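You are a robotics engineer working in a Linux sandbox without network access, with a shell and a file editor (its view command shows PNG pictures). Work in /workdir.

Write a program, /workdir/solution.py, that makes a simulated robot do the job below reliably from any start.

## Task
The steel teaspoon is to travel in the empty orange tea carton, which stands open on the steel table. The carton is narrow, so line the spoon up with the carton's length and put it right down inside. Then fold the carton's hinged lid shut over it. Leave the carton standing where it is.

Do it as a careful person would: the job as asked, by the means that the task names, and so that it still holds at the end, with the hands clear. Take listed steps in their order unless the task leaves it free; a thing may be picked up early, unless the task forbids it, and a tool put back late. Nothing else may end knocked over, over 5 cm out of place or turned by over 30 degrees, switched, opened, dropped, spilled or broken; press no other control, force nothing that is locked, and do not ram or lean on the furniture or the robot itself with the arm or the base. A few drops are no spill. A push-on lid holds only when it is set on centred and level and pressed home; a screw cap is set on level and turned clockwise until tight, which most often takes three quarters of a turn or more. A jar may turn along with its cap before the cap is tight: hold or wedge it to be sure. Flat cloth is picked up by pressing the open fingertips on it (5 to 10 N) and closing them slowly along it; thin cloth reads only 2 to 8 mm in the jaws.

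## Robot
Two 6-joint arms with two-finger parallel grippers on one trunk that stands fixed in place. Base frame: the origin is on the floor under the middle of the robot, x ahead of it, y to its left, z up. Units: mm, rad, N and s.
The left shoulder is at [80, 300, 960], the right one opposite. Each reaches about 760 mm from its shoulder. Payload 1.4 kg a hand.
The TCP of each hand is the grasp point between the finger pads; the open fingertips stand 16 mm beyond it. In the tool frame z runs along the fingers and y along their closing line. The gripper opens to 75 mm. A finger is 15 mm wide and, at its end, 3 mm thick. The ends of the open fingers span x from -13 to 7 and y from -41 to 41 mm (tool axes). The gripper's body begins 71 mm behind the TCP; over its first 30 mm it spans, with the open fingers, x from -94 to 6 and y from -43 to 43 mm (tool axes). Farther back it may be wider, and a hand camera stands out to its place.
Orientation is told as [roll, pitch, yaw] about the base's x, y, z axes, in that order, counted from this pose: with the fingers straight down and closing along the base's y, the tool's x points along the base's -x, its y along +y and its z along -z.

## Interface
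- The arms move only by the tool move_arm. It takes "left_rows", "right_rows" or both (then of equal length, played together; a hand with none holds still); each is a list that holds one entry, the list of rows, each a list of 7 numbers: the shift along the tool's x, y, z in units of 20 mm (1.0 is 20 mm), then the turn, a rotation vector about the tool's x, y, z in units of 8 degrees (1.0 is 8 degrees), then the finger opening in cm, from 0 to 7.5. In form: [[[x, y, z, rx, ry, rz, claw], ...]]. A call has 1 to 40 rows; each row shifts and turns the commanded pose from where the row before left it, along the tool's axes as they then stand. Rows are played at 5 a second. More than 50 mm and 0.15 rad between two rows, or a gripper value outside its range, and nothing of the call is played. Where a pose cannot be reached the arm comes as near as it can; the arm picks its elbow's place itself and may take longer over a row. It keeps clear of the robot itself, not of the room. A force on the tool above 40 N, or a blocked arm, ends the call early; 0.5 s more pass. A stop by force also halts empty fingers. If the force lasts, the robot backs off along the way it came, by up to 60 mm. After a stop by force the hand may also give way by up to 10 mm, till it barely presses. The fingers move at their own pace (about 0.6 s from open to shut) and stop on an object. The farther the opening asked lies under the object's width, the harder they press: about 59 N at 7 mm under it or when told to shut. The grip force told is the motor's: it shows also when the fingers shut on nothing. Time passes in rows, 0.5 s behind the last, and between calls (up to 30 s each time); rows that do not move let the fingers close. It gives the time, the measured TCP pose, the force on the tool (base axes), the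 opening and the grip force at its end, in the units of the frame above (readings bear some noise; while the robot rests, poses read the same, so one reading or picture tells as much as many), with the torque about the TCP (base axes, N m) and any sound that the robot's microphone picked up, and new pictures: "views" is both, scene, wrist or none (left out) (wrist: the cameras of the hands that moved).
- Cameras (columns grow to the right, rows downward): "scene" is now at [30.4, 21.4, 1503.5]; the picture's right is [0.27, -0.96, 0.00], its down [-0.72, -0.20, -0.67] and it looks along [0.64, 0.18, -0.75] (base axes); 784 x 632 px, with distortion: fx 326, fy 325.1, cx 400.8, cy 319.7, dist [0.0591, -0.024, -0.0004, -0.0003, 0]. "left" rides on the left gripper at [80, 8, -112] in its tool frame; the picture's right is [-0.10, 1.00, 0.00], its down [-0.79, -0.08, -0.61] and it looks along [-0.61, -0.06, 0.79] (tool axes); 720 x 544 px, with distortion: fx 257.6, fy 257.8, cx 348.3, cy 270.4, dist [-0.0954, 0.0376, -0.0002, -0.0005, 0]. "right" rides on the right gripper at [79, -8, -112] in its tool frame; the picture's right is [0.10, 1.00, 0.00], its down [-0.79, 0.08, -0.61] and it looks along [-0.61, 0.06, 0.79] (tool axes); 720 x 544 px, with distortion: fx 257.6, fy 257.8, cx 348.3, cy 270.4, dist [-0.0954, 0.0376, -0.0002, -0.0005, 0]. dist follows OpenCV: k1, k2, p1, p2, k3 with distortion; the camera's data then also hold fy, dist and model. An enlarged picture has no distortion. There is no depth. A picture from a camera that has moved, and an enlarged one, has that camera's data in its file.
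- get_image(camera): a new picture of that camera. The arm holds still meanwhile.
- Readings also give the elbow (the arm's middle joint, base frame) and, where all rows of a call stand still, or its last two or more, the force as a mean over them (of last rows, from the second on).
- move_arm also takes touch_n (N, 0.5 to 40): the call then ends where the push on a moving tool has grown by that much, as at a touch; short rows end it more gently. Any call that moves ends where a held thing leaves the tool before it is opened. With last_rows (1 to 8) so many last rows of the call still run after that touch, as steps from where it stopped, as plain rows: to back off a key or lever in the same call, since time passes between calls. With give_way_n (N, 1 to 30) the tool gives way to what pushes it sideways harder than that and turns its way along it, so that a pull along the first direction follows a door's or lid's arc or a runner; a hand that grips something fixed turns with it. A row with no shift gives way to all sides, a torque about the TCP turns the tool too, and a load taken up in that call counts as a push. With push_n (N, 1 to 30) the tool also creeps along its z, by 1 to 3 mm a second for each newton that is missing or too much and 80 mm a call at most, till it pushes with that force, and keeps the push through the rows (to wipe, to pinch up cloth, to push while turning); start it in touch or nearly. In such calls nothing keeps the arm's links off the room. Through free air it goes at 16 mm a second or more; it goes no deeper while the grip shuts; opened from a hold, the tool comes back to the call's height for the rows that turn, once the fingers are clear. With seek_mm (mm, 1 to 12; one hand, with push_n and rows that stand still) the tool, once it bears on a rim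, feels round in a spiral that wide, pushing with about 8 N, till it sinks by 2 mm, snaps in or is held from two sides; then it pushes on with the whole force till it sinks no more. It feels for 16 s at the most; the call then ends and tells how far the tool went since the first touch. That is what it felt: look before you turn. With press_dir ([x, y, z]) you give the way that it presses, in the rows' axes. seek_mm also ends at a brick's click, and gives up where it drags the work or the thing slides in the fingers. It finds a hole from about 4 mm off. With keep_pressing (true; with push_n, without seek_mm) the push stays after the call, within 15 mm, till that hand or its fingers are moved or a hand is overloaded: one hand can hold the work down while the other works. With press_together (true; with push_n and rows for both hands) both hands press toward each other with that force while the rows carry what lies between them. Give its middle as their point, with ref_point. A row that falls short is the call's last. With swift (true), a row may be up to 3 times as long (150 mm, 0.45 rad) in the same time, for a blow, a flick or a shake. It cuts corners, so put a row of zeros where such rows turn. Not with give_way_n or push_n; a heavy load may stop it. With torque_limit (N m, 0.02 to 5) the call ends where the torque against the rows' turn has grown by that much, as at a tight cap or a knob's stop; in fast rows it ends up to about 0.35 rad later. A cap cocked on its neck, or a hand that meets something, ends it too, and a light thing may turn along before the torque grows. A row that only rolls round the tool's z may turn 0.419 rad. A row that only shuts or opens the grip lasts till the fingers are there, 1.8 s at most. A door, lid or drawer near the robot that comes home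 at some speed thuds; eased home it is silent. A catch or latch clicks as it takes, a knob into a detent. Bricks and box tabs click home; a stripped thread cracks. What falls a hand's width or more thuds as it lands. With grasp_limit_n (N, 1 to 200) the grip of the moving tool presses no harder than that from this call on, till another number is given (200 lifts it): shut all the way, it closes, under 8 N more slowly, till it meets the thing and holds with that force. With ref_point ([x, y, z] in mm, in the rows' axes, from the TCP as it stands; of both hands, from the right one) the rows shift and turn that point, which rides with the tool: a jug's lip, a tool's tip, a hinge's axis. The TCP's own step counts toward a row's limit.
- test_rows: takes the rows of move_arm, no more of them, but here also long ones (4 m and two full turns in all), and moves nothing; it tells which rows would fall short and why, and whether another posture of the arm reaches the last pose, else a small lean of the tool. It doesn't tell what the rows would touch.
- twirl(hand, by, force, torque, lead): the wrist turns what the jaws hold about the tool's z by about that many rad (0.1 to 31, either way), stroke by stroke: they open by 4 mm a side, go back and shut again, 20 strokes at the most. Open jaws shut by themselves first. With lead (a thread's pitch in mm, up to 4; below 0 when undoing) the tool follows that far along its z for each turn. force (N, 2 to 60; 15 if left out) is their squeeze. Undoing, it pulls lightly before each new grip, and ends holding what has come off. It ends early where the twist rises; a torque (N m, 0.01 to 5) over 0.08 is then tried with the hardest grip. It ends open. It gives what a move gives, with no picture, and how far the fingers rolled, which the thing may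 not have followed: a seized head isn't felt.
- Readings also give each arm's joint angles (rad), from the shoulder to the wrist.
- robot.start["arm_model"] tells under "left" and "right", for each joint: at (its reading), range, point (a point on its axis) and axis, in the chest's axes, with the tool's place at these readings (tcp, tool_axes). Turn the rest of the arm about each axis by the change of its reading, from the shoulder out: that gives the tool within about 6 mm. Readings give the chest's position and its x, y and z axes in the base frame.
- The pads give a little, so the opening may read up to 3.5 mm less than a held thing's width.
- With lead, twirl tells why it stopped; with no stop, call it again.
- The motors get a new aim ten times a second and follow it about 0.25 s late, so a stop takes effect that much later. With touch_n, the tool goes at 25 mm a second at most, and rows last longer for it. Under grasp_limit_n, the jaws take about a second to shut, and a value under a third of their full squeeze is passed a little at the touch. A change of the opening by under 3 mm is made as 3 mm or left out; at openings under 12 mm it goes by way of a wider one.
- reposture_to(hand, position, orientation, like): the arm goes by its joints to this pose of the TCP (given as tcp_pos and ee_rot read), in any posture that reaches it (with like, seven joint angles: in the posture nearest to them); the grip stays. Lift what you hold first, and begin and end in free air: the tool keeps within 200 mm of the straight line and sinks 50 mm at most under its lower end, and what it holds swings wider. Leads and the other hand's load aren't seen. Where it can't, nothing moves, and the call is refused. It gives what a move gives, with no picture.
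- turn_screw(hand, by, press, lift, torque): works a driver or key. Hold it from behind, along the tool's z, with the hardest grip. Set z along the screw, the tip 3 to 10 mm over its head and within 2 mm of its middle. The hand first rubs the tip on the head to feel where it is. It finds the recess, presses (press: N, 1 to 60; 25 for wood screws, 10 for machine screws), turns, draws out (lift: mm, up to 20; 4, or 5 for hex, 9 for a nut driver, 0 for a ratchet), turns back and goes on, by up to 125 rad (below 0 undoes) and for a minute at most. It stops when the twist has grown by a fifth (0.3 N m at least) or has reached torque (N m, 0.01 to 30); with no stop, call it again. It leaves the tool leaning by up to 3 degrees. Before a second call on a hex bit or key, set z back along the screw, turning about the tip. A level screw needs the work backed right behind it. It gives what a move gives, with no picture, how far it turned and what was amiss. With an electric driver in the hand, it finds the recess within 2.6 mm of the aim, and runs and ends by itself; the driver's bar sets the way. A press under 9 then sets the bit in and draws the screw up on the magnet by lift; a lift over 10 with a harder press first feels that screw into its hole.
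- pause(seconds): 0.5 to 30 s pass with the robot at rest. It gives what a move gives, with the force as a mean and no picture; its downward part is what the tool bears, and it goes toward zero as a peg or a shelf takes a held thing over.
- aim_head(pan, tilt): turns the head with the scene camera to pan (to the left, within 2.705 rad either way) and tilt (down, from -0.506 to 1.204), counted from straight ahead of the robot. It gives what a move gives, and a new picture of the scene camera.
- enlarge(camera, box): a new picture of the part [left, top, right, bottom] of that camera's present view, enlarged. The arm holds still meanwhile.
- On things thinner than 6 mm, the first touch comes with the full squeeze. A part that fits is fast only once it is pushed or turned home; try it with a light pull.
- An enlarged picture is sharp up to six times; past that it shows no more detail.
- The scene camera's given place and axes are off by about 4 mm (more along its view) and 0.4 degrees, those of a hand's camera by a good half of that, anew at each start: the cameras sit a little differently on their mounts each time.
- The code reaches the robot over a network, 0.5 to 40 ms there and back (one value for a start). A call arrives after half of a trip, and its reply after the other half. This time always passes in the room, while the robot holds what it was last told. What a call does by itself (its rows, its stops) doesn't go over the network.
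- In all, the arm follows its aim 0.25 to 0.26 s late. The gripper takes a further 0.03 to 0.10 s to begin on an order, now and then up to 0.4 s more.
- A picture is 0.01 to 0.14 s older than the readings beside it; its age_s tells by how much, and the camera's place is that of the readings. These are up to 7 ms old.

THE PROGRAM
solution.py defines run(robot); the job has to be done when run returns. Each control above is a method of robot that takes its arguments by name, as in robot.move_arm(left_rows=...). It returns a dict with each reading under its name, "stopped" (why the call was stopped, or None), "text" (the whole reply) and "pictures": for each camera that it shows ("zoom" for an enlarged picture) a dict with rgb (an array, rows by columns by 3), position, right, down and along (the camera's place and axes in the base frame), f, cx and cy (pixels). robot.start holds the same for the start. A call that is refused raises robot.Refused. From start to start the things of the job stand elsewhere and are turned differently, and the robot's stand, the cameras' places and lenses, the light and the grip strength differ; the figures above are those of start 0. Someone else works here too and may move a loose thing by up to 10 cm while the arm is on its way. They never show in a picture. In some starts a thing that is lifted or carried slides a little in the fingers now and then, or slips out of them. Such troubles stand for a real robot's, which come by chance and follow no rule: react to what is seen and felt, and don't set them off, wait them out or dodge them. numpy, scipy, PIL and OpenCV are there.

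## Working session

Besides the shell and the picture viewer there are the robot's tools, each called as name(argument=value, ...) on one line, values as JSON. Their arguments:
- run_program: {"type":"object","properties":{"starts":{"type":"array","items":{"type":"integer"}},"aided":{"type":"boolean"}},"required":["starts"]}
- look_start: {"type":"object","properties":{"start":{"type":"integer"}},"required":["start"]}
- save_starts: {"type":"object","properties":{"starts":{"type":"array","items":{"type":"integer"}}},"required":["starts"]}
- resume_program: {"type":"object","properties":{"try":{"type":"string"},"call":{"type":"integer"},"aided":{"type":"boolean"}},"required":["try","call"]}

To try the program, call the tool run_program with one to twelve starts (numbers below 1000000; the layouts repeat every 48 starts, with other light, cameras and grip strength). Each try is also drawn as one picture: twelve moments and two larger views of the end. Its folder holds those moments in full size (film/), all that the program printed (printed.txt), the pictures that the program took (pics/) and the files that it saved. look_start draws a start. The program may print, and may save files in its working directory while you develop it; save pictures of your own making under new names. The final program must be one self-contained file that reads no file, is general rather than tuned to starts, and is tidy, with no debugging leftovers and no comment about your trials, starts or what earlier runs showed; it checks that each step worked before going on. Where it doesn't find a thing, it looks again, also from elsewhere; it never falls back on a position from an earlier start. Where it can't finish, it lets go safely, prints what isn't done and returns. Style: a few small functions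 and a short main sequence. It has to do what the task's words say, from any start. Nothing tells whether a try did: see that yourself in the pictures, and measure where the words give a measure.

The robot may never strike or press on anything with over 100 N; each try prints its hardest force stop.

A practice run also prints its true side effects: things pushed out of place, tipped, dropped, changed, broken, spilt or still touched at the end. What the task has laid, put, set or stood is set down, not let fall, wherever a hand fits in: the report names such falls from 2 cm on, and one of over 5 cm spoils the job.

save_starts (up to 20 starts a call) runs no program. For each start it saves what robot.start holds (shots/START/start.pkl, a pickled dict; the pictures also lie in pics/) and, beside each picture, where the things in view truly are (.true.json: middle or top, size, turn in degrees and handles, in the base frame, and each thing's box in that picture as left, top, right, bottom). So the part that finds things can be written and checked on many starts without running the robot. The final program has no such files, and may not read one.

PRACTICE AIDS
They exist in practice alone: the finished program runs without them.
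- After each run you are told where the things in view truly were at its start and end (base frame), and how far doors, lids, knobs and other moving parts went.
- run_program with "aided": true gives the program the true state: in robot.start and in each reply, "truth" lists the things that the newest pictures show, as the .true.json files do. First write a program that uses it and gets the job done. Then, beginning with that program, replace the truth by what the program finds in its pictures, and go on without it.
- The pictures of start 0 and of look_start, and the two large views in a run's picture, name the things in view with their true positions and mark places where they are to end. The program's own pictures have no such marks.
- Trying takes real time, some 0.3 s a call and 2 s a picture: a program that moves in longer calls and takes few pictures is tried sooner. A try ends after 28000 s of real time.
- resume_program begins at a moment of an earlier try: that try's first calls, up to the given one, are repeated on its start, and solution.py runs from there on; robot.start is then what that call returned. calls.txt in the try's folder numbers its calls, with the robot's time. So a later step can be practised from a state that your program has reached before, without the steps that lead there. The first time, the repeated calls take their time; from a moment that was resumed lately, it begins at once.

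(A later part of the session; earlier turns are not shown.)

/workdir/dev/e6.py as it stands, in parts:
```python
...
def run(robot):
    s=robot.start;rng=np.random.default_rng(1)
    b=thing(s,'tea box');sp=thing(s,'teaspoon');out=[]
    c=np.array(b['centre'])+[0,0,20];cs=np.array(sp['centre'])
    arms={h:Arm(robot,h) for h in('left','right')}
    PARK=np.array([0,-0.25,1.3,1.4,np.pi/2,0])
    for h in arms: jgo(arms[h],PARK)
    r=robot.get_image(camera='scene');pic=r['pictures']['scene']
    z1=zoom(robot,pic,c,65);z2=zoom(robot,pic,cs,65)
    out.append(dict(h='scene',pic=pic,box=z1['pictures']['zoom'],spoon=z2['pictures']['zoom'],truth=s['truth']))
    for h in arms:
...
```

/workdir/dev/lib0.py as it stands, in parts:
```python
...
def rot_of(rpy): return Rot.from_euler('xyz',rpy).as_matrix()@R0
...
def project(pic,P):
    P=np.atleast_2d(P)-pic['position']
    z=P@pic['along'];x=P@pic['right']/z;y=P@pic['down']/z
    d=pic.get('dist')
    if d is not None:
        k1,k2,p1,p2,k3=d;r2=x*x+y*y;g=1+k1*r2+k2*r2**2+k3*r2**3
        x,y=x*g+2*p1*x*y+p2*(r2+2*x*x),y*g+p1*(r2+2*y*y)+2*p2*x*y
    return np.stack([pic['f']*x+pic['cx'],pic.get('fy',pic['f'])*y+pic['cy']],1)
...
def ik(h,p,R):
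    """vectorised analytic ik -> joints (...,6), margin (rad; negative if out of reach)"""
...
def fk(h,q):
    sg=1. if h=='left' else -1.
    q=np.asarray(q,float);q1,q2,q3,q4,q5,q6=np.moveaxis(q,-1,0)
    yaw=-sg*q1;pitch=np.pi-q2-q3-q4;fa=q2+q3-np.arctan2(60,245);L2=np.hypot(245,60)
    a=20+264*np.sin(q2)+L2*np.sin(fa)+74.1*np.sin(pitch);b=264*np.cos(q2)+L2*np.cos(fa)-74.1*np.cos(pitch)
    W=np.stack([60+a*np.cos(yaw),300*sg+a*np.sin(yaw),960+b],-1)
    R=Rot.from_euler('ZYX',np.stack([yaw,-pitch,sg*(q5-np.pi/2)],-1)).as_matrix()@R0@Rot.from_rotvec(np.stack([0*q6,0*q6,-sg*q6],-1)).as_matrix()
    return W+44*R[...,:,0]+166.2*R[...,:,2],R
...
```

View /workdir/view/a.png

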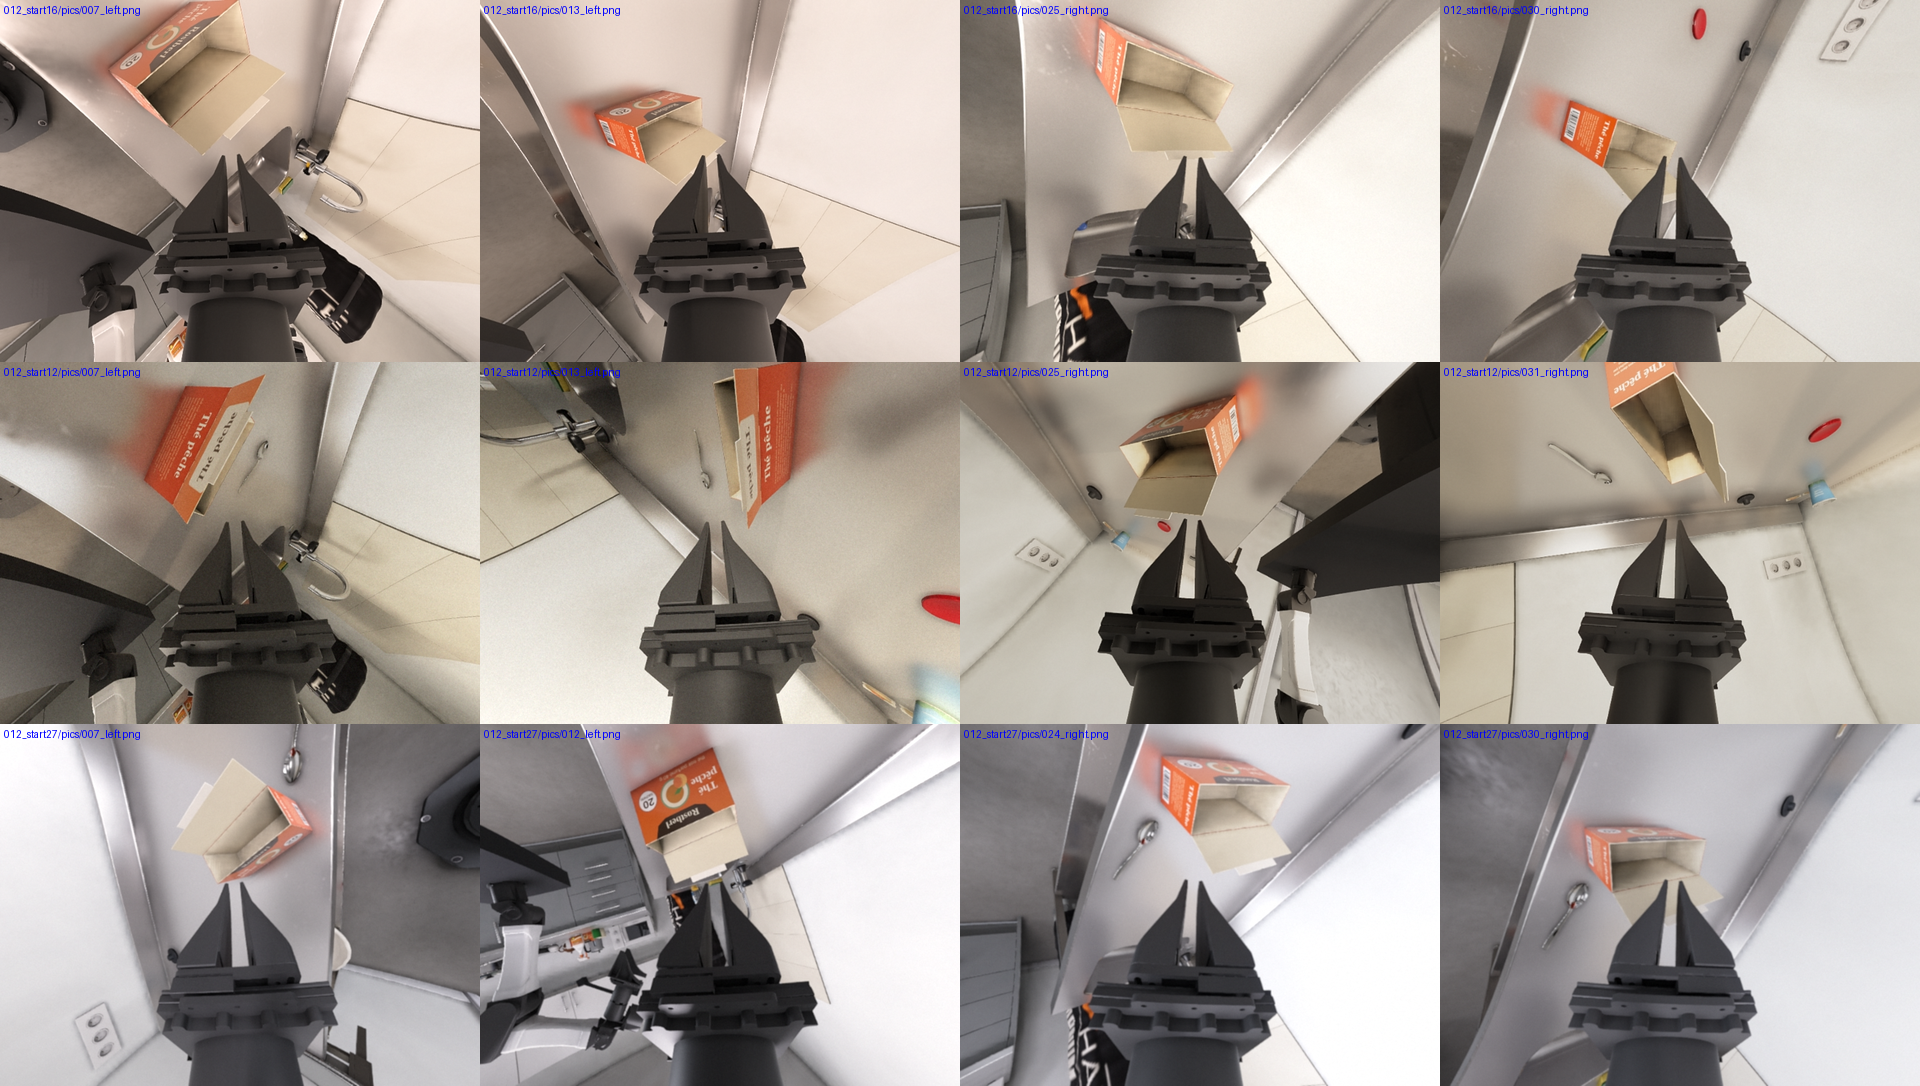

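```bash
cd /workdir; cat > dev/vis0.py <<'E'
import numpy as np, cv2
from scipy.spatial.transform import Rotation as Rot
from scipy.optimize import least_squares
RNG=np.random.default_rng(0)
def pose(R=np.eye(3),p=(0,0,0)):
    R,p=np.asarray(R,float),np.asarray(p,float)
    T=np.zeros(np.broadcast_shapes(R.shape[:-2],p.shape[:-1])+(4,4));T[...,:3,:3]=R;T[...,:3,3]=p;T[...,3,3]=1
    return T
def turn(axis,deg):
    return pose(Rot.from_rotvec(np.radians(np.asarray(deg,float))[...,None]*np.eye(3)['xyz'.index(axis)]).as_matrix())
def shift(x=0,y=0,z=0): return pose(p=np.stack(np.broadcast_arrays(x,y,z),-1))
def twist(v):
    v=np.asarray(v,float);return pose(Rot.from_rotvec(v[...,3:6],degrees=True).as_matrix(),v[...,:3])
inv=np.linalg.inv
def apply(T,P): return P@np.swapaxes(T[...,:3,:3],-1,-2)+T[...,None,:3,3]
def seg(a,b,d):
    a,b=np.array(a,float),np.array(b,float);n=max(1,int(round(np.linalg.norm(b-a)/d)))
    return a+(b-a)*((np.arange(n)+.5)/n)[:,None]
def evolve(cost,lo,hi,first=1000,size=200,rounds=15):
    lo,hi=np.array(lo,float),np.array(hi,float)
    X=RNG.uniform(lo,hi,(first,len(lo)));C=cost(X)
    for _ in range(rounds):
        best=np.argsort(C)[:30];X,C=X[best],C[best]
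        a,b,c=RNG.integers(0,[[12],[30],[30]],(3,size))
        new=np.clip(X[a]+RNG.uniform(.2,.9,(size,1))*(X[b]-X[c]),lo,hi)
        X,C=np.vstack([X,new]),np.r_[C,cost(new)]
    return X[np.argmin(C)],C.min()
def camera(pic): return pose(np.stack([pic['right'],pic['down'],pic['along']],1),pic['position'])
def project(pic,P):
    L=apply(inv(camera(pic)),P);z=np.maximum(L[...,2],1e-3)
    x,y=np.clip(L[...,0]/z,-2.5,2.5),np.clip(L[...,1]/z,-2.5,2.5)
    k1,k2,p1,p2,k3=pic.get('dist',np.zeros(5));r=x*x+y*y;g=1+r*(k1+r*(k2+r*k3))
    x,y=x*g+2*p1*x*y+p2*(r+2*x*x),y*g+p1*(r+2*y*y)+2*p2*x*y
    return np.stack([pic['f']*x+pic['cx'],pic.get('fy',pic['f'])*y+pic['cy']],-1)
def sample(im,uv):
    m=uv.reshape(-1,uv.shape[-2],2).astype(np.float32)
    return cv2.remap(im,m,None,cv2.INTER_LINEAR).reshape(uv.shape[:-1]+im.shape[2:])
def in_view(pic,uv,m=4):
    h,w=pic['rgb'].shape[:2];return (uv[...,0]>m)&(uv[...,0]<w-m)&(uv[...,1]>m)&(uv[...,1]<h-m)
def hand_distance(P,opening):
    x,y,z=P[...,0],np.abs(P[...,1]),P[...,2];M=np.maximum
    back=M(np.minimum(-19-z*-.93,-19+z),-94)
    finger=M(M(M(z-16,-72-z),M(x-6,(M(np.minimum(.95*z-19,2.2*z+25),-94)-x)*.7)),M(opening/2-y,(y-opening/2-np.clip(M(5.4-.18*z,2-.42*z),0,24))*.93))
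    body=M(M(np.abs(x+44)-50,y-43),np.abs(z+78)-15)
    wrist=M(np.hypot(x+44,y)-np.where(z>-145,31,45),np.abs(z+190)-100)
    return np.minimum(np.minimum(finger,body),wrist)
def carton_faces(lid):
    """corner, two sides; cross(side1, side2) points outward"""
    up=np.array([0,-np.cos(np.radians(lid)),np.sin(np.radians(lid))]);X,Y,Z=np.diag([150.,58,100]);c=np.array([-75.,-29,0])
    hinge=c+Y+Z+[0,0,.5]
    return np.array([[c,X,Z],[c+Y,Z,X],[c,Z,Y],[c+X,Y,Z],[hinge,58*up,X],[hinge+58*up+[46,0,0],11*up,[70,0,0]]])
def behind(faces,eye,P):
    hid=np.zeros(len(P),bool)
    for c,a,b in faces:
        n=np.cross(a,b);d=P-eye;t=((c-eye)@n)/(d@n+1e-9);H=eye+t[:,None]*d-c
        u,v=H@a/(a@a),H@b/(b@b)
        hid|=(t>0)&((1-t)*np.linalg.norm(d,axis=1)>1.5)&(u>0)&(u<1)&(v>0)&(v<1)
    return hid
def carton_model(lid,eye):
    F=carton_faces(lid);E={};S=[];W=[]
    for k,(c,a,b) in enumerate(F):
        outer=(eye-c)@np.cross(a,b)>0
        for p,d in ((c,a),(c,b),(c+a,b),(c+b,a)):
            if k<4 and not outer and min(p[2],(p+d)[2])<99: continue
            E[tuple(np.round((p+d/2)/2))]=(seg(p,p+d,4),d/np.linalg.norm(d))
        if k<5:
            g=np.array([(u,v) for u in np.linspace(.06,.94,7) for v in np.linspace(.06,.94,7)])
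            S.append(c+g@np.array([a,b]));W.append(np.full(len(g),1. if outer else -1.))
    P=np.vstack([p for p,_ in E.values()]);D=np.vstack([np.tile(d,(len(p),1)) for p,d in E.values()])
    S,W=np.vstack(S),np.concatenate(W);v,s=~behind(F,eye,P),~behind(F,eye,S)
    return P[v],D[v],S[s],W[s]
def orange(rgb):
    r,g,b=np.moveaxis(cv2.GaussianBlur(rgb.astype(np.float32),(0,0),1),-1,0);s=r+g+b+30
    return np.clip(((r-g)/s-.08)/.1,0,1)*np.clip(((g-b)/s+.0)/.04,0,1)
def tones(rgb):
    L=np.log(cv2.GaussianBlur(rgb.astype(np.float32),(0,0),.8)+25);m=L.mean(2,keepdims=True)
    return m+2*(L-m)
def edge_maps(im,blur):
    gx,gy=cv2.Sobel(im,-1,1,0,scale=1/8),cv2.Sobel(im,-1,0,1,scale=1/8)
    xx,xy,yy=(gx*gx).mean(2),(gx*gy).mean(2),(gy*gy).mean(2);e=xx+yy
    f=np.stack([xx-yy,2*xy],-1)/(e+.012**2)[...,None]
    return cv2.GaussianBlur(f,(0,0),blur)
def normals(pic,T,P,D):
    uv=project(pic,apply(T,P));d=project(pic,apply(T,P+D))-uv
    d/=np.linalg.norm(d,axis=-1,keepdims=True)+1e-9
    return uv,np.stack([-d[...,1],d[...,0]],-1)
def edge_score(field,uv,n):
    f=sample(field,uv);return (f[...,0]*(n[...,0]**2-n[...,1]**2)+f[...,1]*2*n[...,0]*n[...,1]).mean(-1)
def unhidden(pic,P,hand):
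    ok=in_view(pic,project(pic,P))
    if hand is not None:
        T,opening=hand;d=P-pic['position'];L=np.linalg.norm(d,axis=1,keepdims=True)
        ray=pic['position']+(d/L)[:,None]*np.minimum(np.arange(50,170,4.),L-8)[...,None]
        ok&=hand_distance(apply(inv(T),ray),opening).min(1)>2
    return ok
def snap(pic,im,place,x,P,D,reach,prior):
    uv,n=normals(pic,place(x),P,D);t=np.stack([n[:,1],-n[:,0]],1);s=np.arange(-reach-1,reach+1.1,.5)
    prof=sum(sample(im,uv[:,None]+n[:,None]*s[:,None]+k*t[:,None]) for k in(-2,0,2))/3
    g=np.linalg.norm(prof[:,2:]-prof[:,:-2],axis=-1)/3**.5;s=s[1:-1]
    peak=(g[:,1:-1]>=g[:,:-2])&(g[:,1:-1]>=g[:,2:]);q=np.where(peak,g[:,1:-1]/(g[:,1:-1]+.02)*np.exp(-.5*(s[1:-1]/reach)**2),0)
    i=q.argmax(1)+1;k=np.arange(len(i));a,b,c=g[k,i-1],g[k,i],g[k,i+1]
    hit=uv+n*(s[i]+.25*np.clip((a-c)/(a-2*b+c-1e-9),-1,1))[:,None];w=np.where(peak[k,i-1],np.clip(b/.012-.3,0,1),0)
    def miss(x): return ((project(pic,apply(place(x),P))-hit)*n).sum(1)
    x=least_squares(lambda x:np.r_[miss(x)*w,x/prior],x,loss='cauchy',f_scale=max(.7,reach/4),max_nfev=8,x_scale=prior).x
    return x,np.mean(w*(np.abs(miss(x))<1.3))
def fit_carton(pic,place,span,lid=105,hand=None):
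    im=tones(pic['rgb']);field=edge_maps(im,2.5);O=cv2.GaussianBlur(orange(pic['rgb']),(0,0),2)
    def model(x):
        T=place(x);P,D,S,W=carton_model(lid,apply(inv(T),pic['position'][None])[0])
        a,b=unhidden(pic,apply(T,P),hand),unhidden(pic,apply(T,S),hand)
        return P[a],D[a],S[b],W[b]
    span=np.array(span,float);x=0*span;P,D,S,W=model(x)
    if len(P)<40: return x,0
    def cost(X):
        T=place(X)
        return -edge_score(field,*normals(pic,T,P[::2],D[::2]))-.5*((sample(O,project(pic,apply(T,S)))-.5)*W).mean(1)
    x,c=evolve(cost,-span,span,1500,200,10)
    for reach in(6,4,3,2):
        P,D,_,_=model(x);x,q=snap(pic,im,place,x,P,D,reach,span)
    return x,q
E
cat > dev/tools.py <<'E'
import json,glob,pickle,numpy as np,cv2
def load(f):
    f=f.replace('.png','')
    d=json.load(open(f+'.json'));d={k:(np.array(v) if isinstance(v,list) else v) for k,v in d.items()};d['rgb']=cv2.imread(f+'.png')[...,::-1].copy();return d
def layout(s):
    th={}
    for t in json.load(open(f'shots/{s%48}/pics/000_scene.true.json'))['things']: th[t['name']]=t
    return th['teaspoon'],th['tea box']
def dots(im,uv,col=(0,255,0),r=1):
    for u,v in np.reshape(uv,(-1,2)):
        if abs(u)<5000 and abs(v)<5000: cv2.circle(im,(int(round(u*8)),int(round(v*8))),int(r*8),col,-1,cv2.LINE_AA,3)
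def tile(ims,cols,w,out='view/a.png',labels=None):
    h=max(int(i.shape[0]*w/i.shape[1]) for i in ims);M=np.zeros((h*((len(ims)+cols-1)//cols),w*cols,3),np.uint8)
    for k,i in enumerate(ims):
        i=cv2.resize(np.ascontiguousarray(i),(w,int(i.shape[0]*w/i.shape[1])),interpolation=cv2.INTER_AREA)
        if labels: cv2.putText(i,str(labels[k]),(4,14),0,.45,(0,0,255),1,cv2.LINE_AA)
        M[k//cols*h:k//cols*h+i.shape[0],k%cols*w:k%cols*w+w]=i
    cv2.imwrite(out,M[...,::-1])
E
cat > t.py <<'E'
import sys,time;sys.path.insert(0,'dev')
import lib0
from vis0 import *
from tools import *
np.set_printoptions(suppress=True,linewidth=200)
ims=[];lab=[];data=[]
for s in (16,12,27):
    sp,b=layout(s);B=shift(*b['centre'][:2],904)@turn('z',b['yaw']);d=pickle.load(open(f'shots/{s}/start.pkl','rb'))
    pic=load(f'runs/012_start{s}/pics/004_zoom');x,q=fit_carton(pic,lambda x:B@twist(x),[10,10,10,1,1,4]);print('scene',x.round(1),q)
    for h in('left','right'):
        mount=inv(pose(lib0.rot_of(d[h+'_ee_rot']),d[h+'_tcp_pos']))@camera(d['pictures'][h])
        for f in sorted(glob.glob(f'runs/012_start{s}/pics/*_{h}.png'))[1:11]:
            pic=load(f);T=camera(pic)@inv(mount);t0=time.time()
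            place=lambda x:T@twist(x)@inv(T)@B
            x,q=fit_carton(pic,place,[12,12,12,7,7,7],hand=(T,10))
            J=lib0.ik(h,T[:3,3],T[:3,:3])[0]
            print(s,h[0],J.round(2),'err',-x.round(1),round(q,2),round(time.time()-t0,1))
            data.append((s,h,J,T,x,q))
            P,D,_,_=carton_model(105,apply(inv(place(x)),pic['position'][None])[0]);P=apply(place(x),P)
            im=pic['rgb'].copy();dots(im,project(pic,P[unhidden(pic,P,(T,10))]));ims.append(im[:380,100:620]);lab.append(f'{s}{h[0]} {q:.2f}')
pickle.dump(data,open('err.pkl','wb'))
o=np.argsort([d[-1] for d in data])[:12]
tile([ims[i] for i in o],4,480,labels=[lab[i] for i in o])
E
python3 t.py
```

```text
scene [-3.3  1.3 -4.5  0.   0.1 -0.5] 0.9847964
16 l [0.66 0.25 0.95 1.3  1.55 0.38] err [-4.7 -5.2 -5.  -1.1 -1.5  1.6] 0.95 0.1
16 l [ 0.82  0.28  1.17  1.    1.75 -1.05] err [-10.8   1.8  -8.5  -2.4   1.3   1.6] 0.92 0.1
16 l [ 0.13  0.14  1.21  1.42  0.73 -1.7 ] err [-8.5  1.9 -2.7 -0.6  2.7  2.8] 0.94 0.1
16 l [0.04 0.28 1.21 1.24 1.11 1.26] err [ 4.4  3.7 -4.6  1.1 -2.1  2.4] 0.94 0.1
16 l [0.49 0.07 1.25 1.33 1.73 1.8 ] err [ 4.4 -0.3 -8.7  2.  -1.3  1.6] 0.85 0.1
16 l [ 0.97  0.14  1.41  0.92  2.35 -0.67] err [ -9.1   3.9 -13.1  -1.7   0.3   1.1] 0.9 0.1
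16 l [ 0.57  0.23  1.13  1.19  1.37 -0.37] err [-8.3 -3.7 -2.5 -2.7 -0.3  1.8] 0.97 0.1
16 l [ 0.75 -0.21  1.74  0.81  1.89  1.29] err [  0.8  -5.2 -10.4   0.8  -1.7   1.3] 0.82 0.1
16 l [0.44 0.45 0.88 1.33 1.39 1.34] err [ 5.6 -1.4 -3.5  1.  -2.5  2.2] 0.86 0.1
16 l [ 0.8  -0.12  1.68  0.62  1.91 -0.27] err [-9.1 -0.6 -8.9 -1.6 -0.7  1.6] 0.94 0.1
16 r [ 0.71  0.23  1.09  1.18  1.49 -0.99] err [-2.7  4.1 -3.1  1.2 -0.6  1.3] 0.89 0.1
16 r [0.67 0.5  0.78 1.34 1.89 1.69] err [ 1.4  2.  -2.  -0.7  0.2  1.3] 0.96 0.1
16 r [ 0.88 -0.11  1.82  0.46  2.02  1.62] err [-0.7  3.4 -4.  -0.7  0.1  1.8] 0.96 0.1
16 r [0.62 0.45 0.82 1.11 1.73 0.54] err [-5.7  3.9 -3.3 -0.8  1.2  1.5] 0.83 0.1
16 r [0.7  0.25 1.2  0.99 1.97 1.57] err [-0.5  1.5 -2.4 -1.2 -0.2  1.6] 0.92 0.1
16 r [0.69 0.02 1.72 0.48 1.62 1.58] err [ 1.3  3.2 -6.5 -1.3  1.1  0.7] 0.89 0.1
16 r [0.62 0.03 1.39 0.87 1.44 0.1 ] err [-2.6  5.1 -1.5 -0.2 -0.8  0.9] 0.89 0.1
16 r [0.5  0.41 0.83 1.24 1.32 1.64] err [ 1.1 -1.8 -2.6 -1.7  0.4  0.4] 0.83 0.1
16 r [ 0.41  0.46  0.85  1.26  1.09 -0.51] err [-0.4  4.3 -2.3  0.4 -1.2  0.6] 0.9 0.1
16 r [0.66 0.43 0.71 1.41 1.68 0.28] err [-2.9  2.6 -2.7 -0.5 -0.6  0.9] 0.86 0.1
scene [1.7 5.5 1.6 0.2 0.  0.2] 0.9910979
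12 l [ 0.52 -0.29  1.92  0.52  1.28  0.34] err [ 3.  -1.8  3.4 -2.7 -1.1  1.7] 0.96 0.1
12 l [ 0.82  0.28  1.16  0.99  1.75 -1.05] err [-0.   0.5 -0.7 -1.   1.9  1.8] 0.95 0.1
12 l [ 0.47 -0.11  1.55  0.75  1.25 -1.2 ] err [ 1.5  0.4  0.5 -0.5  1.9  1.6] 0.94 0.1
12 l [ 0.38 -0.07  1.58  1.03  0.96 -1.86] err [ 1.9 -1.3  2.4  1.   2.1  1.7] 0.94 0.1
12 l [ 0.56  0.23  1.12  1.19  1.36 -0.37] err [ 1.2 -0.4  0.4 -2.4  0.8  1.8] 0.92 0.1
12 l [0.27 0.48 0.82 1.19 1.1  0.93] err [ 3.5 -2.9  6.9 -1.8 -2.3  1.9] 0.98 0.1
12 l [ 0.54  0.51  0.75  1.29  1.36 -1.55] err [-11.8  10.7  10.8   4.4   6.1   2.8] 0.68 0.1
12 l [ 0.03 -0.03  1.82  0.41  0.74  1.31] err [ 2.2 -0.3  6.2 -0.7 -2.2  1.6] 0.96 0.1
12 l [ 0.8  -0.13  1.7   0.61  1.91 -0.28] err [ 1.4 -2.2 -1.9 -2.5  0.1  1.8] 0.93 0.1
12 l [ 0.24 -0.09  1.62  0.88  1.37  1.61] err [ 0.4 -2.9  4.2 -0.3 -2.1  1.7] 0.99 0.1
12 r [0.31 0.41 0.79 1.4  0.91 0.04] err [ 7.3 -3.3 -4.7 -0.9  0.4  1. ] 0.93 0.1
12 r [ 0.7   0.26  1.07  1.19  1.47 -1.  ] err [ 9.2  8.3  2.9 -1.6 -0.   0.1] 0.98 0.1
12 r [0.67 0.5  0.8  1.34 1.88 1.69] err [-0.1 -7.9  4.8  2.   1.  -1.1] 0.96 0.1
12 r [ 0.27 -0.    1.5   1.08  1.36  1.89] err [-1.9 -7.5 -0.1  1.3 -0.   0.2] 0.91 0.1
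12 r [ 0.38  0.1   1.35  0.88  1.36 -0.57] err [11.3  3.7 -1.  -1.2  0.5  0.4] 0.98 0.1
12 r [0.61 0.45 0.83 1.11 1.72 0.53] err [ 8.1 -8.   1.  -0.2  2.2 -0.2] 0.98 0.1
12 r [0.7  0.25 1.21 0.99 1.97 1.57] err [-0.4 -9.   7.1  2.3  0.9 -1.1] 0.84 0.1
12 r [0.62 0.05 1.38 0.89 1.44 0.09] err [12.7 -0.9  1.7 -0.1  1.6 -0.4] 0.94 0.1
12 r [ 0.41  0.44  0.9   1.23  1.09 -0.51] err [ 9.1  1.6 -1.3 -1.2  0.3  0.9] 0.98 0.1
12 r [0.66 0.42 0.73 1.4  1.67 0.28] err [10.4 -3.9  2.6 -0.2  1.4 -0.5] 0.94 0.1
scene [-1.9 14.1 -2.8  0.5  0.2  0.3] 0.98533726
27 l [0.71 0.5  0.86 1.26 2.4  1.81] err [ 0.5 -1.2 -5.1  0.4  0.2  5.1] 0.86 0.1
27 l [0.18 0.18 1.39 0.9  1.26 1.8 ] err [ 6.1  3.4  6.2 -0.  -1.3  5.8] 0.86 0.1
27 l [0.44 0.05 1.4  0.88 1.75 1.66] err [ 2.8 -0.6  1.3 -0.2 -0.5  5.7] 0.86 0.1
27 l [0.03 0.26 1.23 1.23 1.12 1.26] err [ 6.  -0.1  4.1 -0.7 -1.5  5.6] 0.91 0.1
27 l [0.09 0.05 1.54 0.7  1.22 1.19] err [ 4.9 -1.4  3.4 -0.8 -1.5  5.5] 0.92 0.1
27 l [ 0.03  0.47  0.78  1.3   0.84 -0.99] err [-8.5  0.3  4.9 -0.5  2.1  6.1] 0.98 0.1
27 l [0.02 0.34 1.22 0.85 0.91 0.85] err [ 5.4 -3.8  6.7 -1.6 -1.   5.9] 0.9 0.1
27 l [0.13 0.03 1.49 1.03 1.46 1.77] err [ 4.5  0.8  0.1 -0.1 -1.3  5.7] 0.94 0.1
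27 l [-0.02 -0.08  1.77  0.44  0.92  0.55] err [ 0.5 -5.9  5.  -1.6 -0.1  6. ] 0.93 0.1
27 l [ 0.54  0.51  0.73  1.3   1.36 -1.56] err [-5.4  4.3  5.3  0.2  1.3  5.6] 0.8 0.1
27 r [0.36 0.47 0.86 0.97 1.02 0.19] err [-2.7 -4.3  4.7  1.4  1.6 -0.9] 0.89 0.1
27 r [0.66 0.5  0.79 1.34 1.89 1.69] err [-5.  -2.1  9.5  1.1 -1.1 -1.6] 0.83 0.1
27 r [0.62 0.47 0.81 1.12 1.74 0.54] err [-1.3 -0.7  6.5  1.5  1.1 -2.2] 0.77 0.1
27 r [0.7  0.26 1.18 1.01 1.97 1.57] err [-3.8 -3.6  9.4  1.5 -1.  -2. ] 0.84 0.1
27 r [ 0.52  0.32  1.14  0.75  1.23 -0.06] err [-0.2 -3.9  3.5  0.   2.1 -0.6] 0.85 0.1
27 r [0.56 0.7  0.6  1.17 1.48 1.64] err [-7.7 -3.2 11.3  1.6 -1.3 -1. ] 0.89 0.1
27 r [0.47 0.66 0.6  1.09 1.49 0.98] err [-2.  -1.9  7.6  2.4  0.9 -1.4] 0.71 0.1
27 r [ 0.47  0.3   1.18  0.75  1.   -0.84] err [ 1.1  3.1  8.2 -0.   1.5 -0.7] 0.94 0.1
27 r [0.5  0.53 0.75 1.17 1.33 1.62] err [-2.7 -6.7  8.5  0.7 -2.3 -1.6] 0.86 0.1
27 r [0.49 0.29 1.19 1.08 1.39 1.93] err [-4.3 -1.2  6.6  2.1 -1.4 -1.4] 0.79 0.1
```

View /workdir/view/a.png

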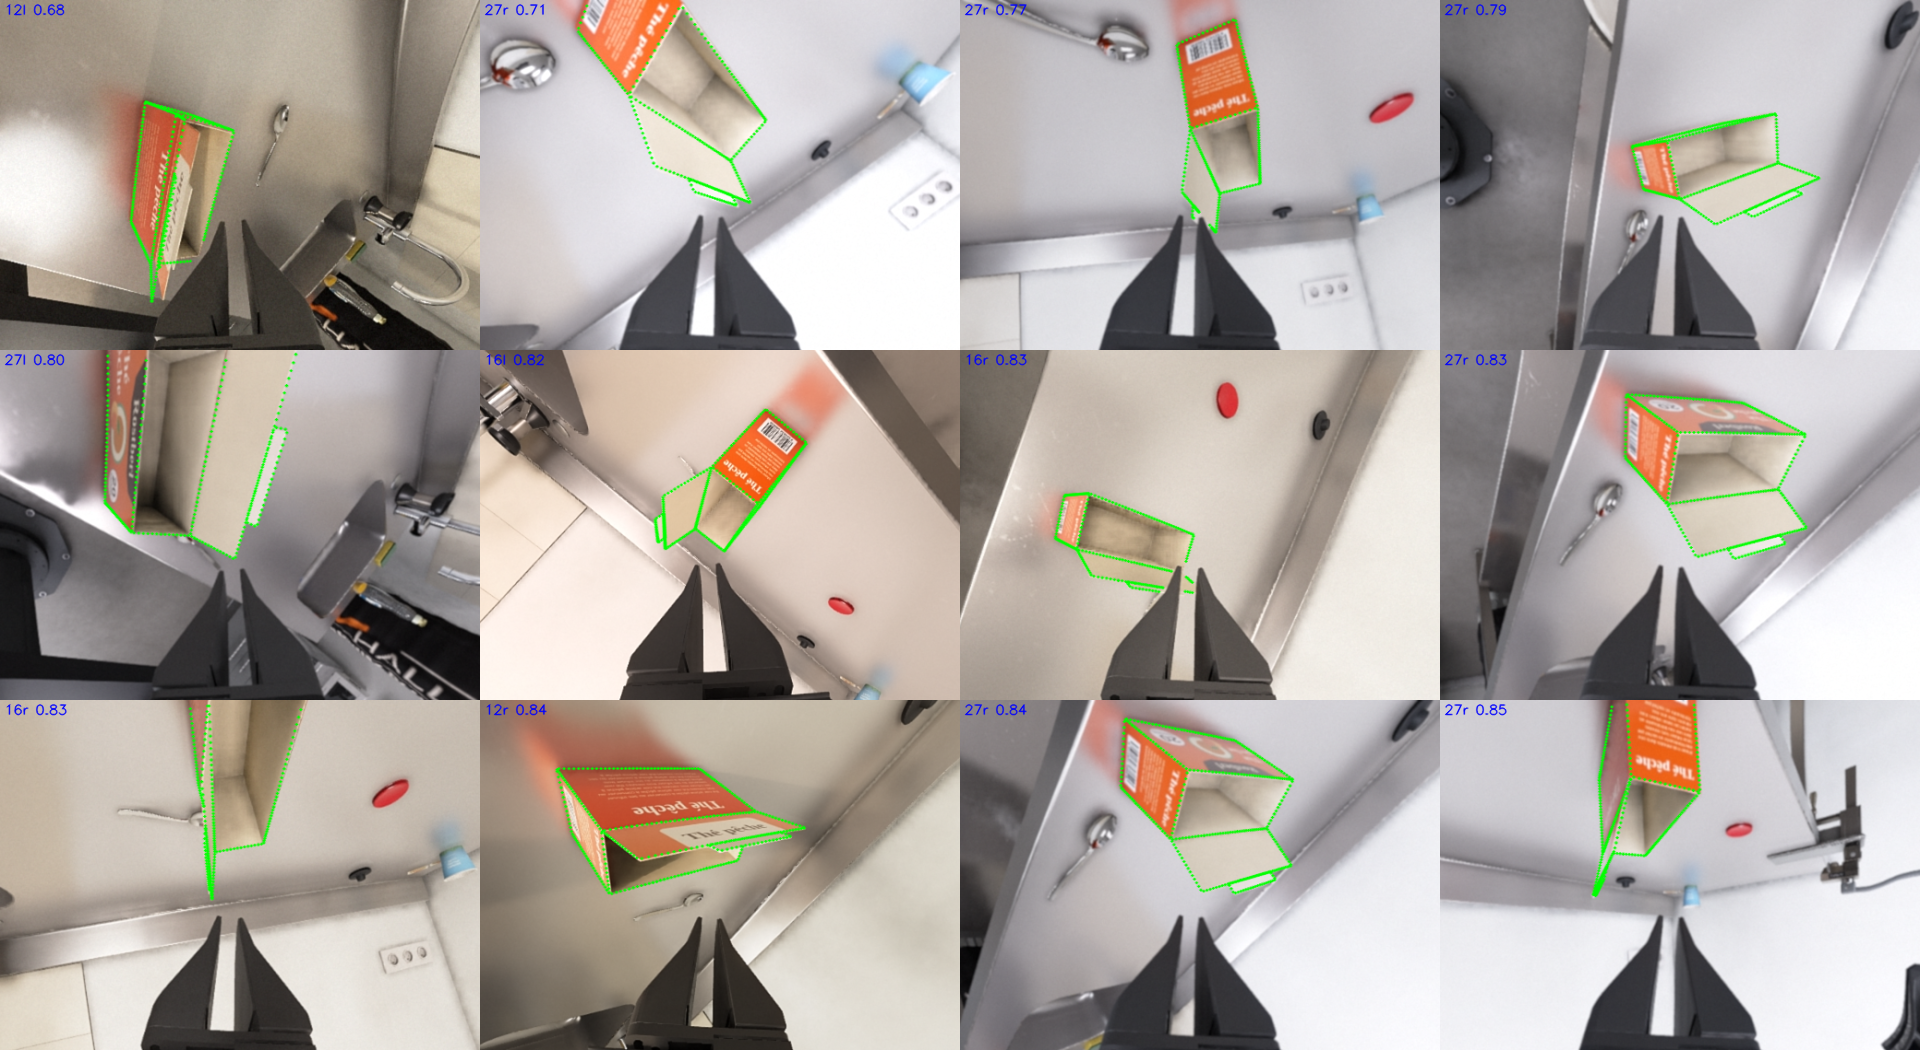

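```bash
cd /workdir; cat > t2.py <<'E'
import sys,time;sys.path.insert(0,'dev')
import lib0
from vis0 import *
from tools import *
np.set_printoptions(suppress=True,linewidth=200)
data=[d for d in pickle.load(open('err.pkl','rb')) if d[-1]>.7]
def FK(h,q): p,R=lib0.fk(h,q);return pose(R,p)
def vec(T): return np.r_[T[:3,3],Rot.from_matrix(T[:3,:3]).as_rotvec(degrees=True)]
def torque(h,q):
    # gravity torque on each joint by potential energy gradient
    def U(q):
        T=FK(h,q);q2,q3=q[1],q[2];e=264*np.cos(q2);w=e+252*np.cos(q2+q3-.24)
        return 9.81e-3*(1.4*e/2+1.0*(e+w)/2+.5*w+.4*(T@[-44,0,-166,1])[2]+.7*(T@[-44,0,-105,1])[2])
    return np.array([(U(q+1e-4*e)-U(q))/1e-4 for e in np.eye(6)])
for mode in ('offs','offs+mount','offs+mount+sag'):
  print(mode);allr=[]
  for s in (16,12,27):
    for h in('left','right'):
        D=[d for d in data if d[0]==s and d[1]==h];sp,b=layout(s);B=shift(*b['centre'][:2],904)@turn('z',b['yaw'])
        tq=[torque(h,d[2]) for d in D]
        def res(v,raw=False):
            out=[]
            for (s_,h_,J,T,x,q),t in zip(D,tq):
                q=J+np.radians(v[:6])-(np.radians(v[13:19])*t if 'sag' in mode else 0)
                Tt=FK(h,q)@(twist(v[6:12]) if 'mount' in mode else np.eye(4))
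                seen=twist(x)@inv(T)@B
                out.append(vec(seen@inv(inv(Tt)@B@turn('z',v[12]))))
            out=np.array(out)
            return out if raw else np.r_[(out*[1,1,1,3,3,3]).ravel(),v[:6]/3,v[6:9]/2,v[9:12]/.25,v[12]/.3,v[13:]/.5]
        r=least_squares(res,np.zeros(19));o=res(r.x,True)
        print(s,h,r.x.round(1),'rms',np.sqrt((o**2).mean(0)).round(1))
print(np.array(tq).round(1)[:3])
E
python3 t2.py
```

```text
offs
16 left [ 1.5 -0.7 -0.5 -0.2  2.  -1.6  0.   0.   0.   0.   0.   0.  -1.1  0.   0.   0.   0.   0.   0. ] rms [2.1 2.  2.1 0.4 0.4 0.2]
16 right [ 0.  -0.9  0.9 -1.  -0.4  1.   0.   0.   0.   0.   0.   0.   0.1  0.   0.   0.   0.   0.   0. ] rms [1.9 2.  1.3 0.4 0.7 0.3]
12 left [ 1.4 -0.1  0.2 -0.4  3.2 -0.6  0.   0.   0.   0.   0.   0.  -0.   0.   0.   0.   0.   0.   0. ] rms [1.9 2.6 1.  0.4 0.3 0.2]
12 right [-0.9 -0.6  1.7  0.6 -1.6 -1.1  0.   0.   0.   0.   0.   0.   0.4  0.   0.   0.   0.   0.   0. ] rms [1.8 1.5 1.6 0.3 0.3 0.3]
27 left [ 1.4  0.9 -1.8  0.8  1.9 -4.9  0.   0.   0.   0.   0.   0.  -0.4  0.   0.   0.   0.   0.   0. ] rms [2.6 1.9 1.9 0.3 0.6 0.3]
27 right [ 0.3  1.9 -2.3  1.8  1.5 -0.8  0.   0.   0.   0.   0.   0.  -0.5  0.   0.   0.   0.   0.   0. ] rms [3.3 3.1 2.2 0.6 0.5 0.3]
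offs+mount
16 left [ 1.5 -0.7  0.5 -1.1  2.1 -1.5 -2.3  0.7 -4.4  0.1  0.2  0.  -1.1  0.   0.   0.   0.   0.   0. ] rms [0.6 1.3 1.6 0.4 0.3 0.2]
16 right [ 0.1 -1.2  1.3 -1.1 -0.3  0.9 -1.1  0.7  0.6 -0.1  0.2 -0.   0.3  0.   0.   0.   0.   0.   0. ] rms [1.7 1.6 1.3 0.3 0.6 0.3]
12 left [ 1.2  0.2 -0.3 -0.   3.  -1.1  2.1 -2.5  0.5 -0.1 -0.1  0.  -0.3  0.   0.   0.   0.   0.   0. ] rms [1.1 1.  0.8 0.3 0.2 0.1]
12 right [-1.1 -0.3  1.3  0.8 -1.8 -1.4  2.1  1.4 -0.2  0.1 -0.1 -0.   0.4  0.   0.   0.   0.   0.   0. ] rms [0.9 1.  1.3 0.3 0.3 0.3]
27 left [ 1.2  0.2 -1.1  0.8  1.7 -5.1 -0.8 -1.7  4.1 -0.3  0.2  0.1 -0.6  0.   0.   0.   0.   0.   0. ] rms [1.3 1.2 1.5 0.3 0.6 0.2]
27 right [ 0.2  1.3 -1.6  1.8  1.  -1.4 -3.9  1.6  3.   0.  -0.  -0.   0.   0.   0.   0.   0.   0.   0. ] rms [1.7 1.8 2.  0.5 0.5 0.3]
offs+mount+sag
16 left [ 1.5 -1.4 -0.4 -1.2  2.  -1.6 -2.1  0.8 -3.8  0.1  0.2  0.  -1.1 -0.   0.1  0.1  0.3  0.5  0. ] rms [0.5 1.1 1.3 0.4 0.3 0.2]
16 right [ 0.  -1.8  2.7 -1.2 -0.5  0.7 -1.3  0.7  0.3 -0.   0.2 -0.   0.4 -0.   0.1 -0.2 -0.3  0.   0. ] rms [1.7 1.3 1.  0.3 0.6 0.3]
12 left [ 1.2 -0.  -2.5  0.   3.  -1.1  2.1 -2.7  0.9 -0.1 -0.2  0.  -0.3  0.   0.   0.4  0.1 -0.1  0. ] rms [0.9 0.9 0.8 0.3 0.2 0.1]
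12 right [-1.1 -0.6  1.3  0.8 -1.8 -1.3  2.1  1.4  0.1  0.1 -0.2 -0.   0.4  0.   0.   0.   0.1  0.3  0. ] rms [0.9 0.9 1.3 0.3 0.2 0.3]
27 left [ 1.2 -0.4 -2.7  0.7  1.6 -5.1 -0.8 -1.7  5.  -0.2  0.2  0.1 -0.5 -0.   0.1  0.2  0.5  0.6  0. ] rms [1.2 1.  1.5 0.2 0.5 0.3]
27 right [ 0.2  1.3 -1.9  1.7  1.  -1.4 -4.   1.5  3.   0.1 -0.  -0.   0.   0.   0.   0.1  0.2 -0.1  0. ] rms [1.6 1.8 2.  0.5 0.5 0.3]
[[ 0.  -9.3 -5.5 -0.9 -0.1  0. ]
 [ 0.  -9.2 -5.1 -0.6  0.1 -0. ]
 [ 0.  -9.2 -5.3 -0.8  0.1  0. ]]
```

```bash
cd /workdir; cat >> dev/vis0.py <<'E'
TABLE=904.
SX=np.array([-70,-68.5,-65,-50,-30,-10,10,20,24,28,34,43,52,60,66,69,70.])
SW=np.array([0,3.2,4.6,4.5,4.1,3.1,2.1,2.4,4,9,12.8,14.6,13.7,10.7,6.3,3,0])
def spoon_height(x): return np.interp(x,[-70,-50,-30,-10,10,20,28,45,70],[2,1.3,3.3,7.2,12,12,9.5,8,9.5])
def spoon_outline():
    V=np.stack([SX,SW,spoon_height(SX)],1);P=[];D=[]
    for s in([1,1,1],[1,-1,1]):
        for a,b in zip(V[:-1]*s,V[1:]*s):
            p=seg(a,b,2.5);P.append(p);D.append(np.tile((b-a)/np.linalg.norm(b-a),(len(p),1)))
    return np.vstack(P),np.vstack(D)
SP,SD=spoon_outline()
MAP=np.stack(np.meshgrid(np.arange(200,900,2.),np.arange(-560,560,2.),[TABLE+5],indexing='ij'),-1)[:,:,0]
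def detail(pic):
    g=np.log(pic['rgb'].astype(np.float32).mean(2)+25)
    e=np.abs(cv2.GaussianBlur(g,(0,0),.7)-cv2.GaussianBlur(g,(0,0),1.6));e=cv2.GaussianBlur(e,(0,0),.7)
    uv=project(pic,MAP);e=sample(e,uv);seen=in_view(pic,uv)
    floor=np.percentile(e[seen],25)
    return np.where(seen,1-np.exp(-(np.maximum(e-floor,0)/(2.5*floor+.003))**2),1).astype(np.float32)
def spoon_guesses(E,n=4):
    g=np.stack(np.meshgrid(*[np.arange(-100,101,2.)]*2,indexing='ij'),-1);best=np.full(E.shape,-9.);yaws=np.zeros(E.shape)
    for yaw in range(0,360,6):
        x,y=np.moveaxis(g@turn('z',yaw)[:2,:2],-1,0)
        d=np.maximum(np.abs(y)-np.interp(x,SX,SW),np.abs(x)-70)
        on,off=d<1,(d>12)&(d<26)
        s=cv2.filter2D(E,-1,on/on.sum()-off/off.sum())
        yaws[s>best]=yaw;best=np.maximum(best,s)
    out=[]
    for _ in range(n):
        i=np.unravel_index(best.argmax(),best.shape);out.append((*MAP[i][:2],yaws[i],best[i]))
        best[np.linalg.norm(MAP-MAP[i],axis=-1)<70]=-9
    return out
def ground(pic,uv,z):
    d=camera(pic)[:3,:3]@[(uv[0]-pic['cx'])/pic['f'],(uv[1]-pic['cy'])/pic['f'],1]
    return pic['position']+d*(z-pic['position'][2])/d[2]
def carton_guess(pic):
    uv=project(pic,MAP+[0,0,45]);O=sample(orange(pic['rgb']),uv)*in_view(pic,uv)
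    O=cv2.GaussianBlur(O,(0,0),20);i=np.unravel_index(O.argmax(),O.shape)
    return MAP[i][:2],O[i]
E
cat > t.py <<'E'
import sys,time;sys.path.insert(0,'dev')
from vis0 import *
from tools import *
np.set_printoptions(suppress=True,linewidth=200)
ims=[];lab=[]
for s in range(52):
    sp,b=layout(s);pic=load(f'shots/{s}/pics/000_scene');t0=time.time()
    E=detail(pic);G=spoon_guesses(E);c,o=carton_guess(pic)
    k=[i for i,g in enumerate(G) if np.hypot(g[0]-sp['centre'][0],g[1]-sp['centre'][1])<30]
    g=G[k[0]] if k else G[0]
    print(s,k,(np.array(g[:2])-sp['centre'][:2]),(g[2]-sp['yaw']+180)%360-180,[round(float(g[3]),2) for g in G],'box',c-b['centre'][:2],round(float(o),2))
    if k!=[0] or s in(0,8,11): ims+=[sample(pic['rgb'],project(pic,MAP))[::-1,::-1],np.dstack([E[::-1,::-1]*255]*3).astype(np.uint8)];lab+=[s,s]
tile(ims[:20],4,480,labels=lab)
E
python3 t.py
```

```text
0 [0] [ 0. -1.] 2.0 [0.84, 0.75, 0.7, 0.7] box [-41.   1.] 0.9
1 [0] [2. 0.] 3.0 [0.92, 0.74, 0.72, 0.67] box [-46. -15.] 0.75
2 [1] [10.  3.] -7.0 [0.76, 0.75, 0.71, 0.69] box [-57. -22.] 0.33
3 [0] [-2.  6.] -8.0 [0.9, 0.77, 0.74, 0.73] box [-51.  -9.] 0.66
4 [0] [ 4. -5.] 0.0 [0.82, 0.74, 0.74, 0.73] box [-33. -10.] 0.83
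5 [0] [-3. -3.] 8.0 [0.84, 0.83, 0.73, 0.72] box [-42. -47.] 0.37
6 [] [-235.  283.] -151.0 [0.85, 0.81, 0.78, 0.71] box [-40.   2.] 0.82
7 [0] [1. 3.] -5.0 [0.9, 0.73, 0.72, 0.71] box [-48. -16.] 0.48
8 [0] [  6. -10.] 2.0 [0.95, 0.75, 0.74, 0.73] box [-39. -16.] 0.72
9 [0] [-4.  1.] -6.0 [0.86, 0.74, 0.74, 0.73] box [-47. -25.] 0.53
10 [0] [10.  8.] -4.0 [0.9, 0.7, 0.7, 0.69] box [-42.  -2.] 0.8
11 [0] [11. -4.] 1.0 [0.81, 0.74, 0.7, 0.64] box [-27. -12.] 0.82
12 [0] [10. 13.] 0.0 [0.86, 0.73, 0.73, 0.72] box [-40.  17.] 0.49
13 [0] [ 5. -2.] -4.0 [0.9, 0.79, 0.75, 0.73] box [-49.   8.] 0.53
14 [0] [ 3. -7.] 1.0 [0.93, 0.74, 0.74, 0.68] box [-49.  -7.] 0.61
15 [0] [3. 0.] 7.0 [0.84, 0.77, 0.77, 0.72] box [-69. -12.] 0.34
16 [] [39. -6.] 111.0 [0.71, 0.68, 0.64, 0.64] box [-72. -10.] 0.32
17 [0] [ 4. 11.] -4.0 [0.81, 0.75, 0.72, 0.7] box [-43.   4.] 0.76
18 [0] [ 0. -1.] 6.0 [0.95, 0.72, 0.71, 0.71] box [-56.  -7.] 0.56
19 [0] [-2.  2.] 4.0 [0.87, 0.78, 0.73, 0.71] box [-65. -29.] 0.4
20 [0] [-2.  8.] -3.0 [0.91, 0.75, 0.74, 0.72] box [-75.  12.] 0.34
21 [0] [ 1. -1.] 5.0 [0.86, 0.73, 0.7, 0.7] box [-41.   0.] 0.81
22 [0] [-4. -2.] 7.0 [0.85, 0.74, 0.71, 0.7] box [-61.  -7.] 0.66
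23 [0] [ 8. -1.] 4.0 [0.94, 0.71, 0.69, 0.68] box [-47. -36.] 0.38
24 [] [  71. -359.] -1.0 [0.66, 0.65, 0.64, 0.64] box [-56.  -6.] 0.81
25 [0] [ 6. -3.] 5.0 [0.71, 0.69, 0.68, 0.67] box [-56.  -4.] 0.76
26 [0] [3. 0.] 0.0 [0.9, 0.76, 0.71, 0.7] box [-52.   5.] 0.48
27 [0] [  5. -15.] -4.0 [0.79, 0.77, 0.76, 0.72] box [-50. -44.] 0.31
28 [0] [ 9. -7.] 3.0 [0.83, 0.76, 0.71, 0.7] box [-49.   0.] 0.62
29 [0] [-6.  5.] -7.0 [0.85, 0.82, 0.76, 0.75] box [-55.  20.] 0.52
30 [2] [2. 0.] -5.0 [0.79, 0.77, 0.76, 0.75] box [-34. -11.] 0.76
31 [0] [7. 9.] 2.0 [0.78, 0.72, 0.72, 0.71] box [-39. -18.] 0.52
32 [0] [0. 4.] -1.0 [0.91, 0.67, 0.63, 0.63] box [-51. -28.] 0.45
33 [0] [15.  6.] -8.0 [0.8, 0.73, 0.72, 0.72] box [-59. -13.] 0.41
34 [0] [-2. -2.] 4.0 [0.89, 0.77, 0.72, 0.69] box [-40.   0.] 0.85
35 [] [-201.  248.] -72.0 [0.78, 0.73, 0.71, 0.7] box [-65.   7.] 0.3
36 [0] [4. 0.] 0.0 [0.87, 0.74, 0.74, 0.73] box [-48.   0.] 0.57
37 [0] [10.  8.] -3.0 [0.88, 0.74, 0.71, 0.69] box [-66.   8.] 0.43
38 [0] [12. -2.] 4.0 [0.95, 0.76, 0.64, 0.63] box [-39. -55.] 0.67
39 [0] [8. 5.] -5.0 [0.83, 0.74, 0.73, 0.72] box [-49.  11.] 0.59
40 [0] [-3.  0.] -3.0 [0.87, 0.78, 0.76, 0.76] box [-72. -22.] 0.37
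41 [0] [2. 5.] -6.0 [0.92, 0.75, 0.71, 0.7] box [-25.  -9.] 0.8
42 [0] [ -3. -11.] 7.0 [0.86, 0.69, 0.67, 0.67] box [-43.  -7.] 0.91
43 [0] [-1. 11.] -1.0 [0.92, 0.78, 0.73, 0.71] box [-68.  21.] 0.4
44 [0] [4. 0.] 3.0 [0.89, 0.78, 0.68, 0.67] box [-75.   3.] 0.42
45 [0] [ 4. -3.] 6.0 [0.86, 0.76, 0.71, 0.69] box [-42.   4.] 0.39
46 [0] [4. 2.] 2.0 [0.94, 0.82, 0.8, 0.78] box [-41. -15.] 0.56
47 [0] [-5. -5.] 7.0 [0.83, 0.78, 0.74, 0.73] box [-56.   9.] 0.62
48 [0] [0. 1.] 2.0 [0.86, 0.73, 0.72, 0.7] box [-35.   1.] 0.89
49 [0] [-6.  2.] 3.0 [0.89, 0.75, 0.72, 0.71] box [-52. -15.] 0.74
50 [] [252. 127.] 119.0 [0.83, 0.72, 0.71, 0.69] box [-65. -20.] 0.32
51 [0] [12.  6.] -8.0 [0.91, 0.7, 0.66, 0.64] box [-35.  -7.] 0.69
```

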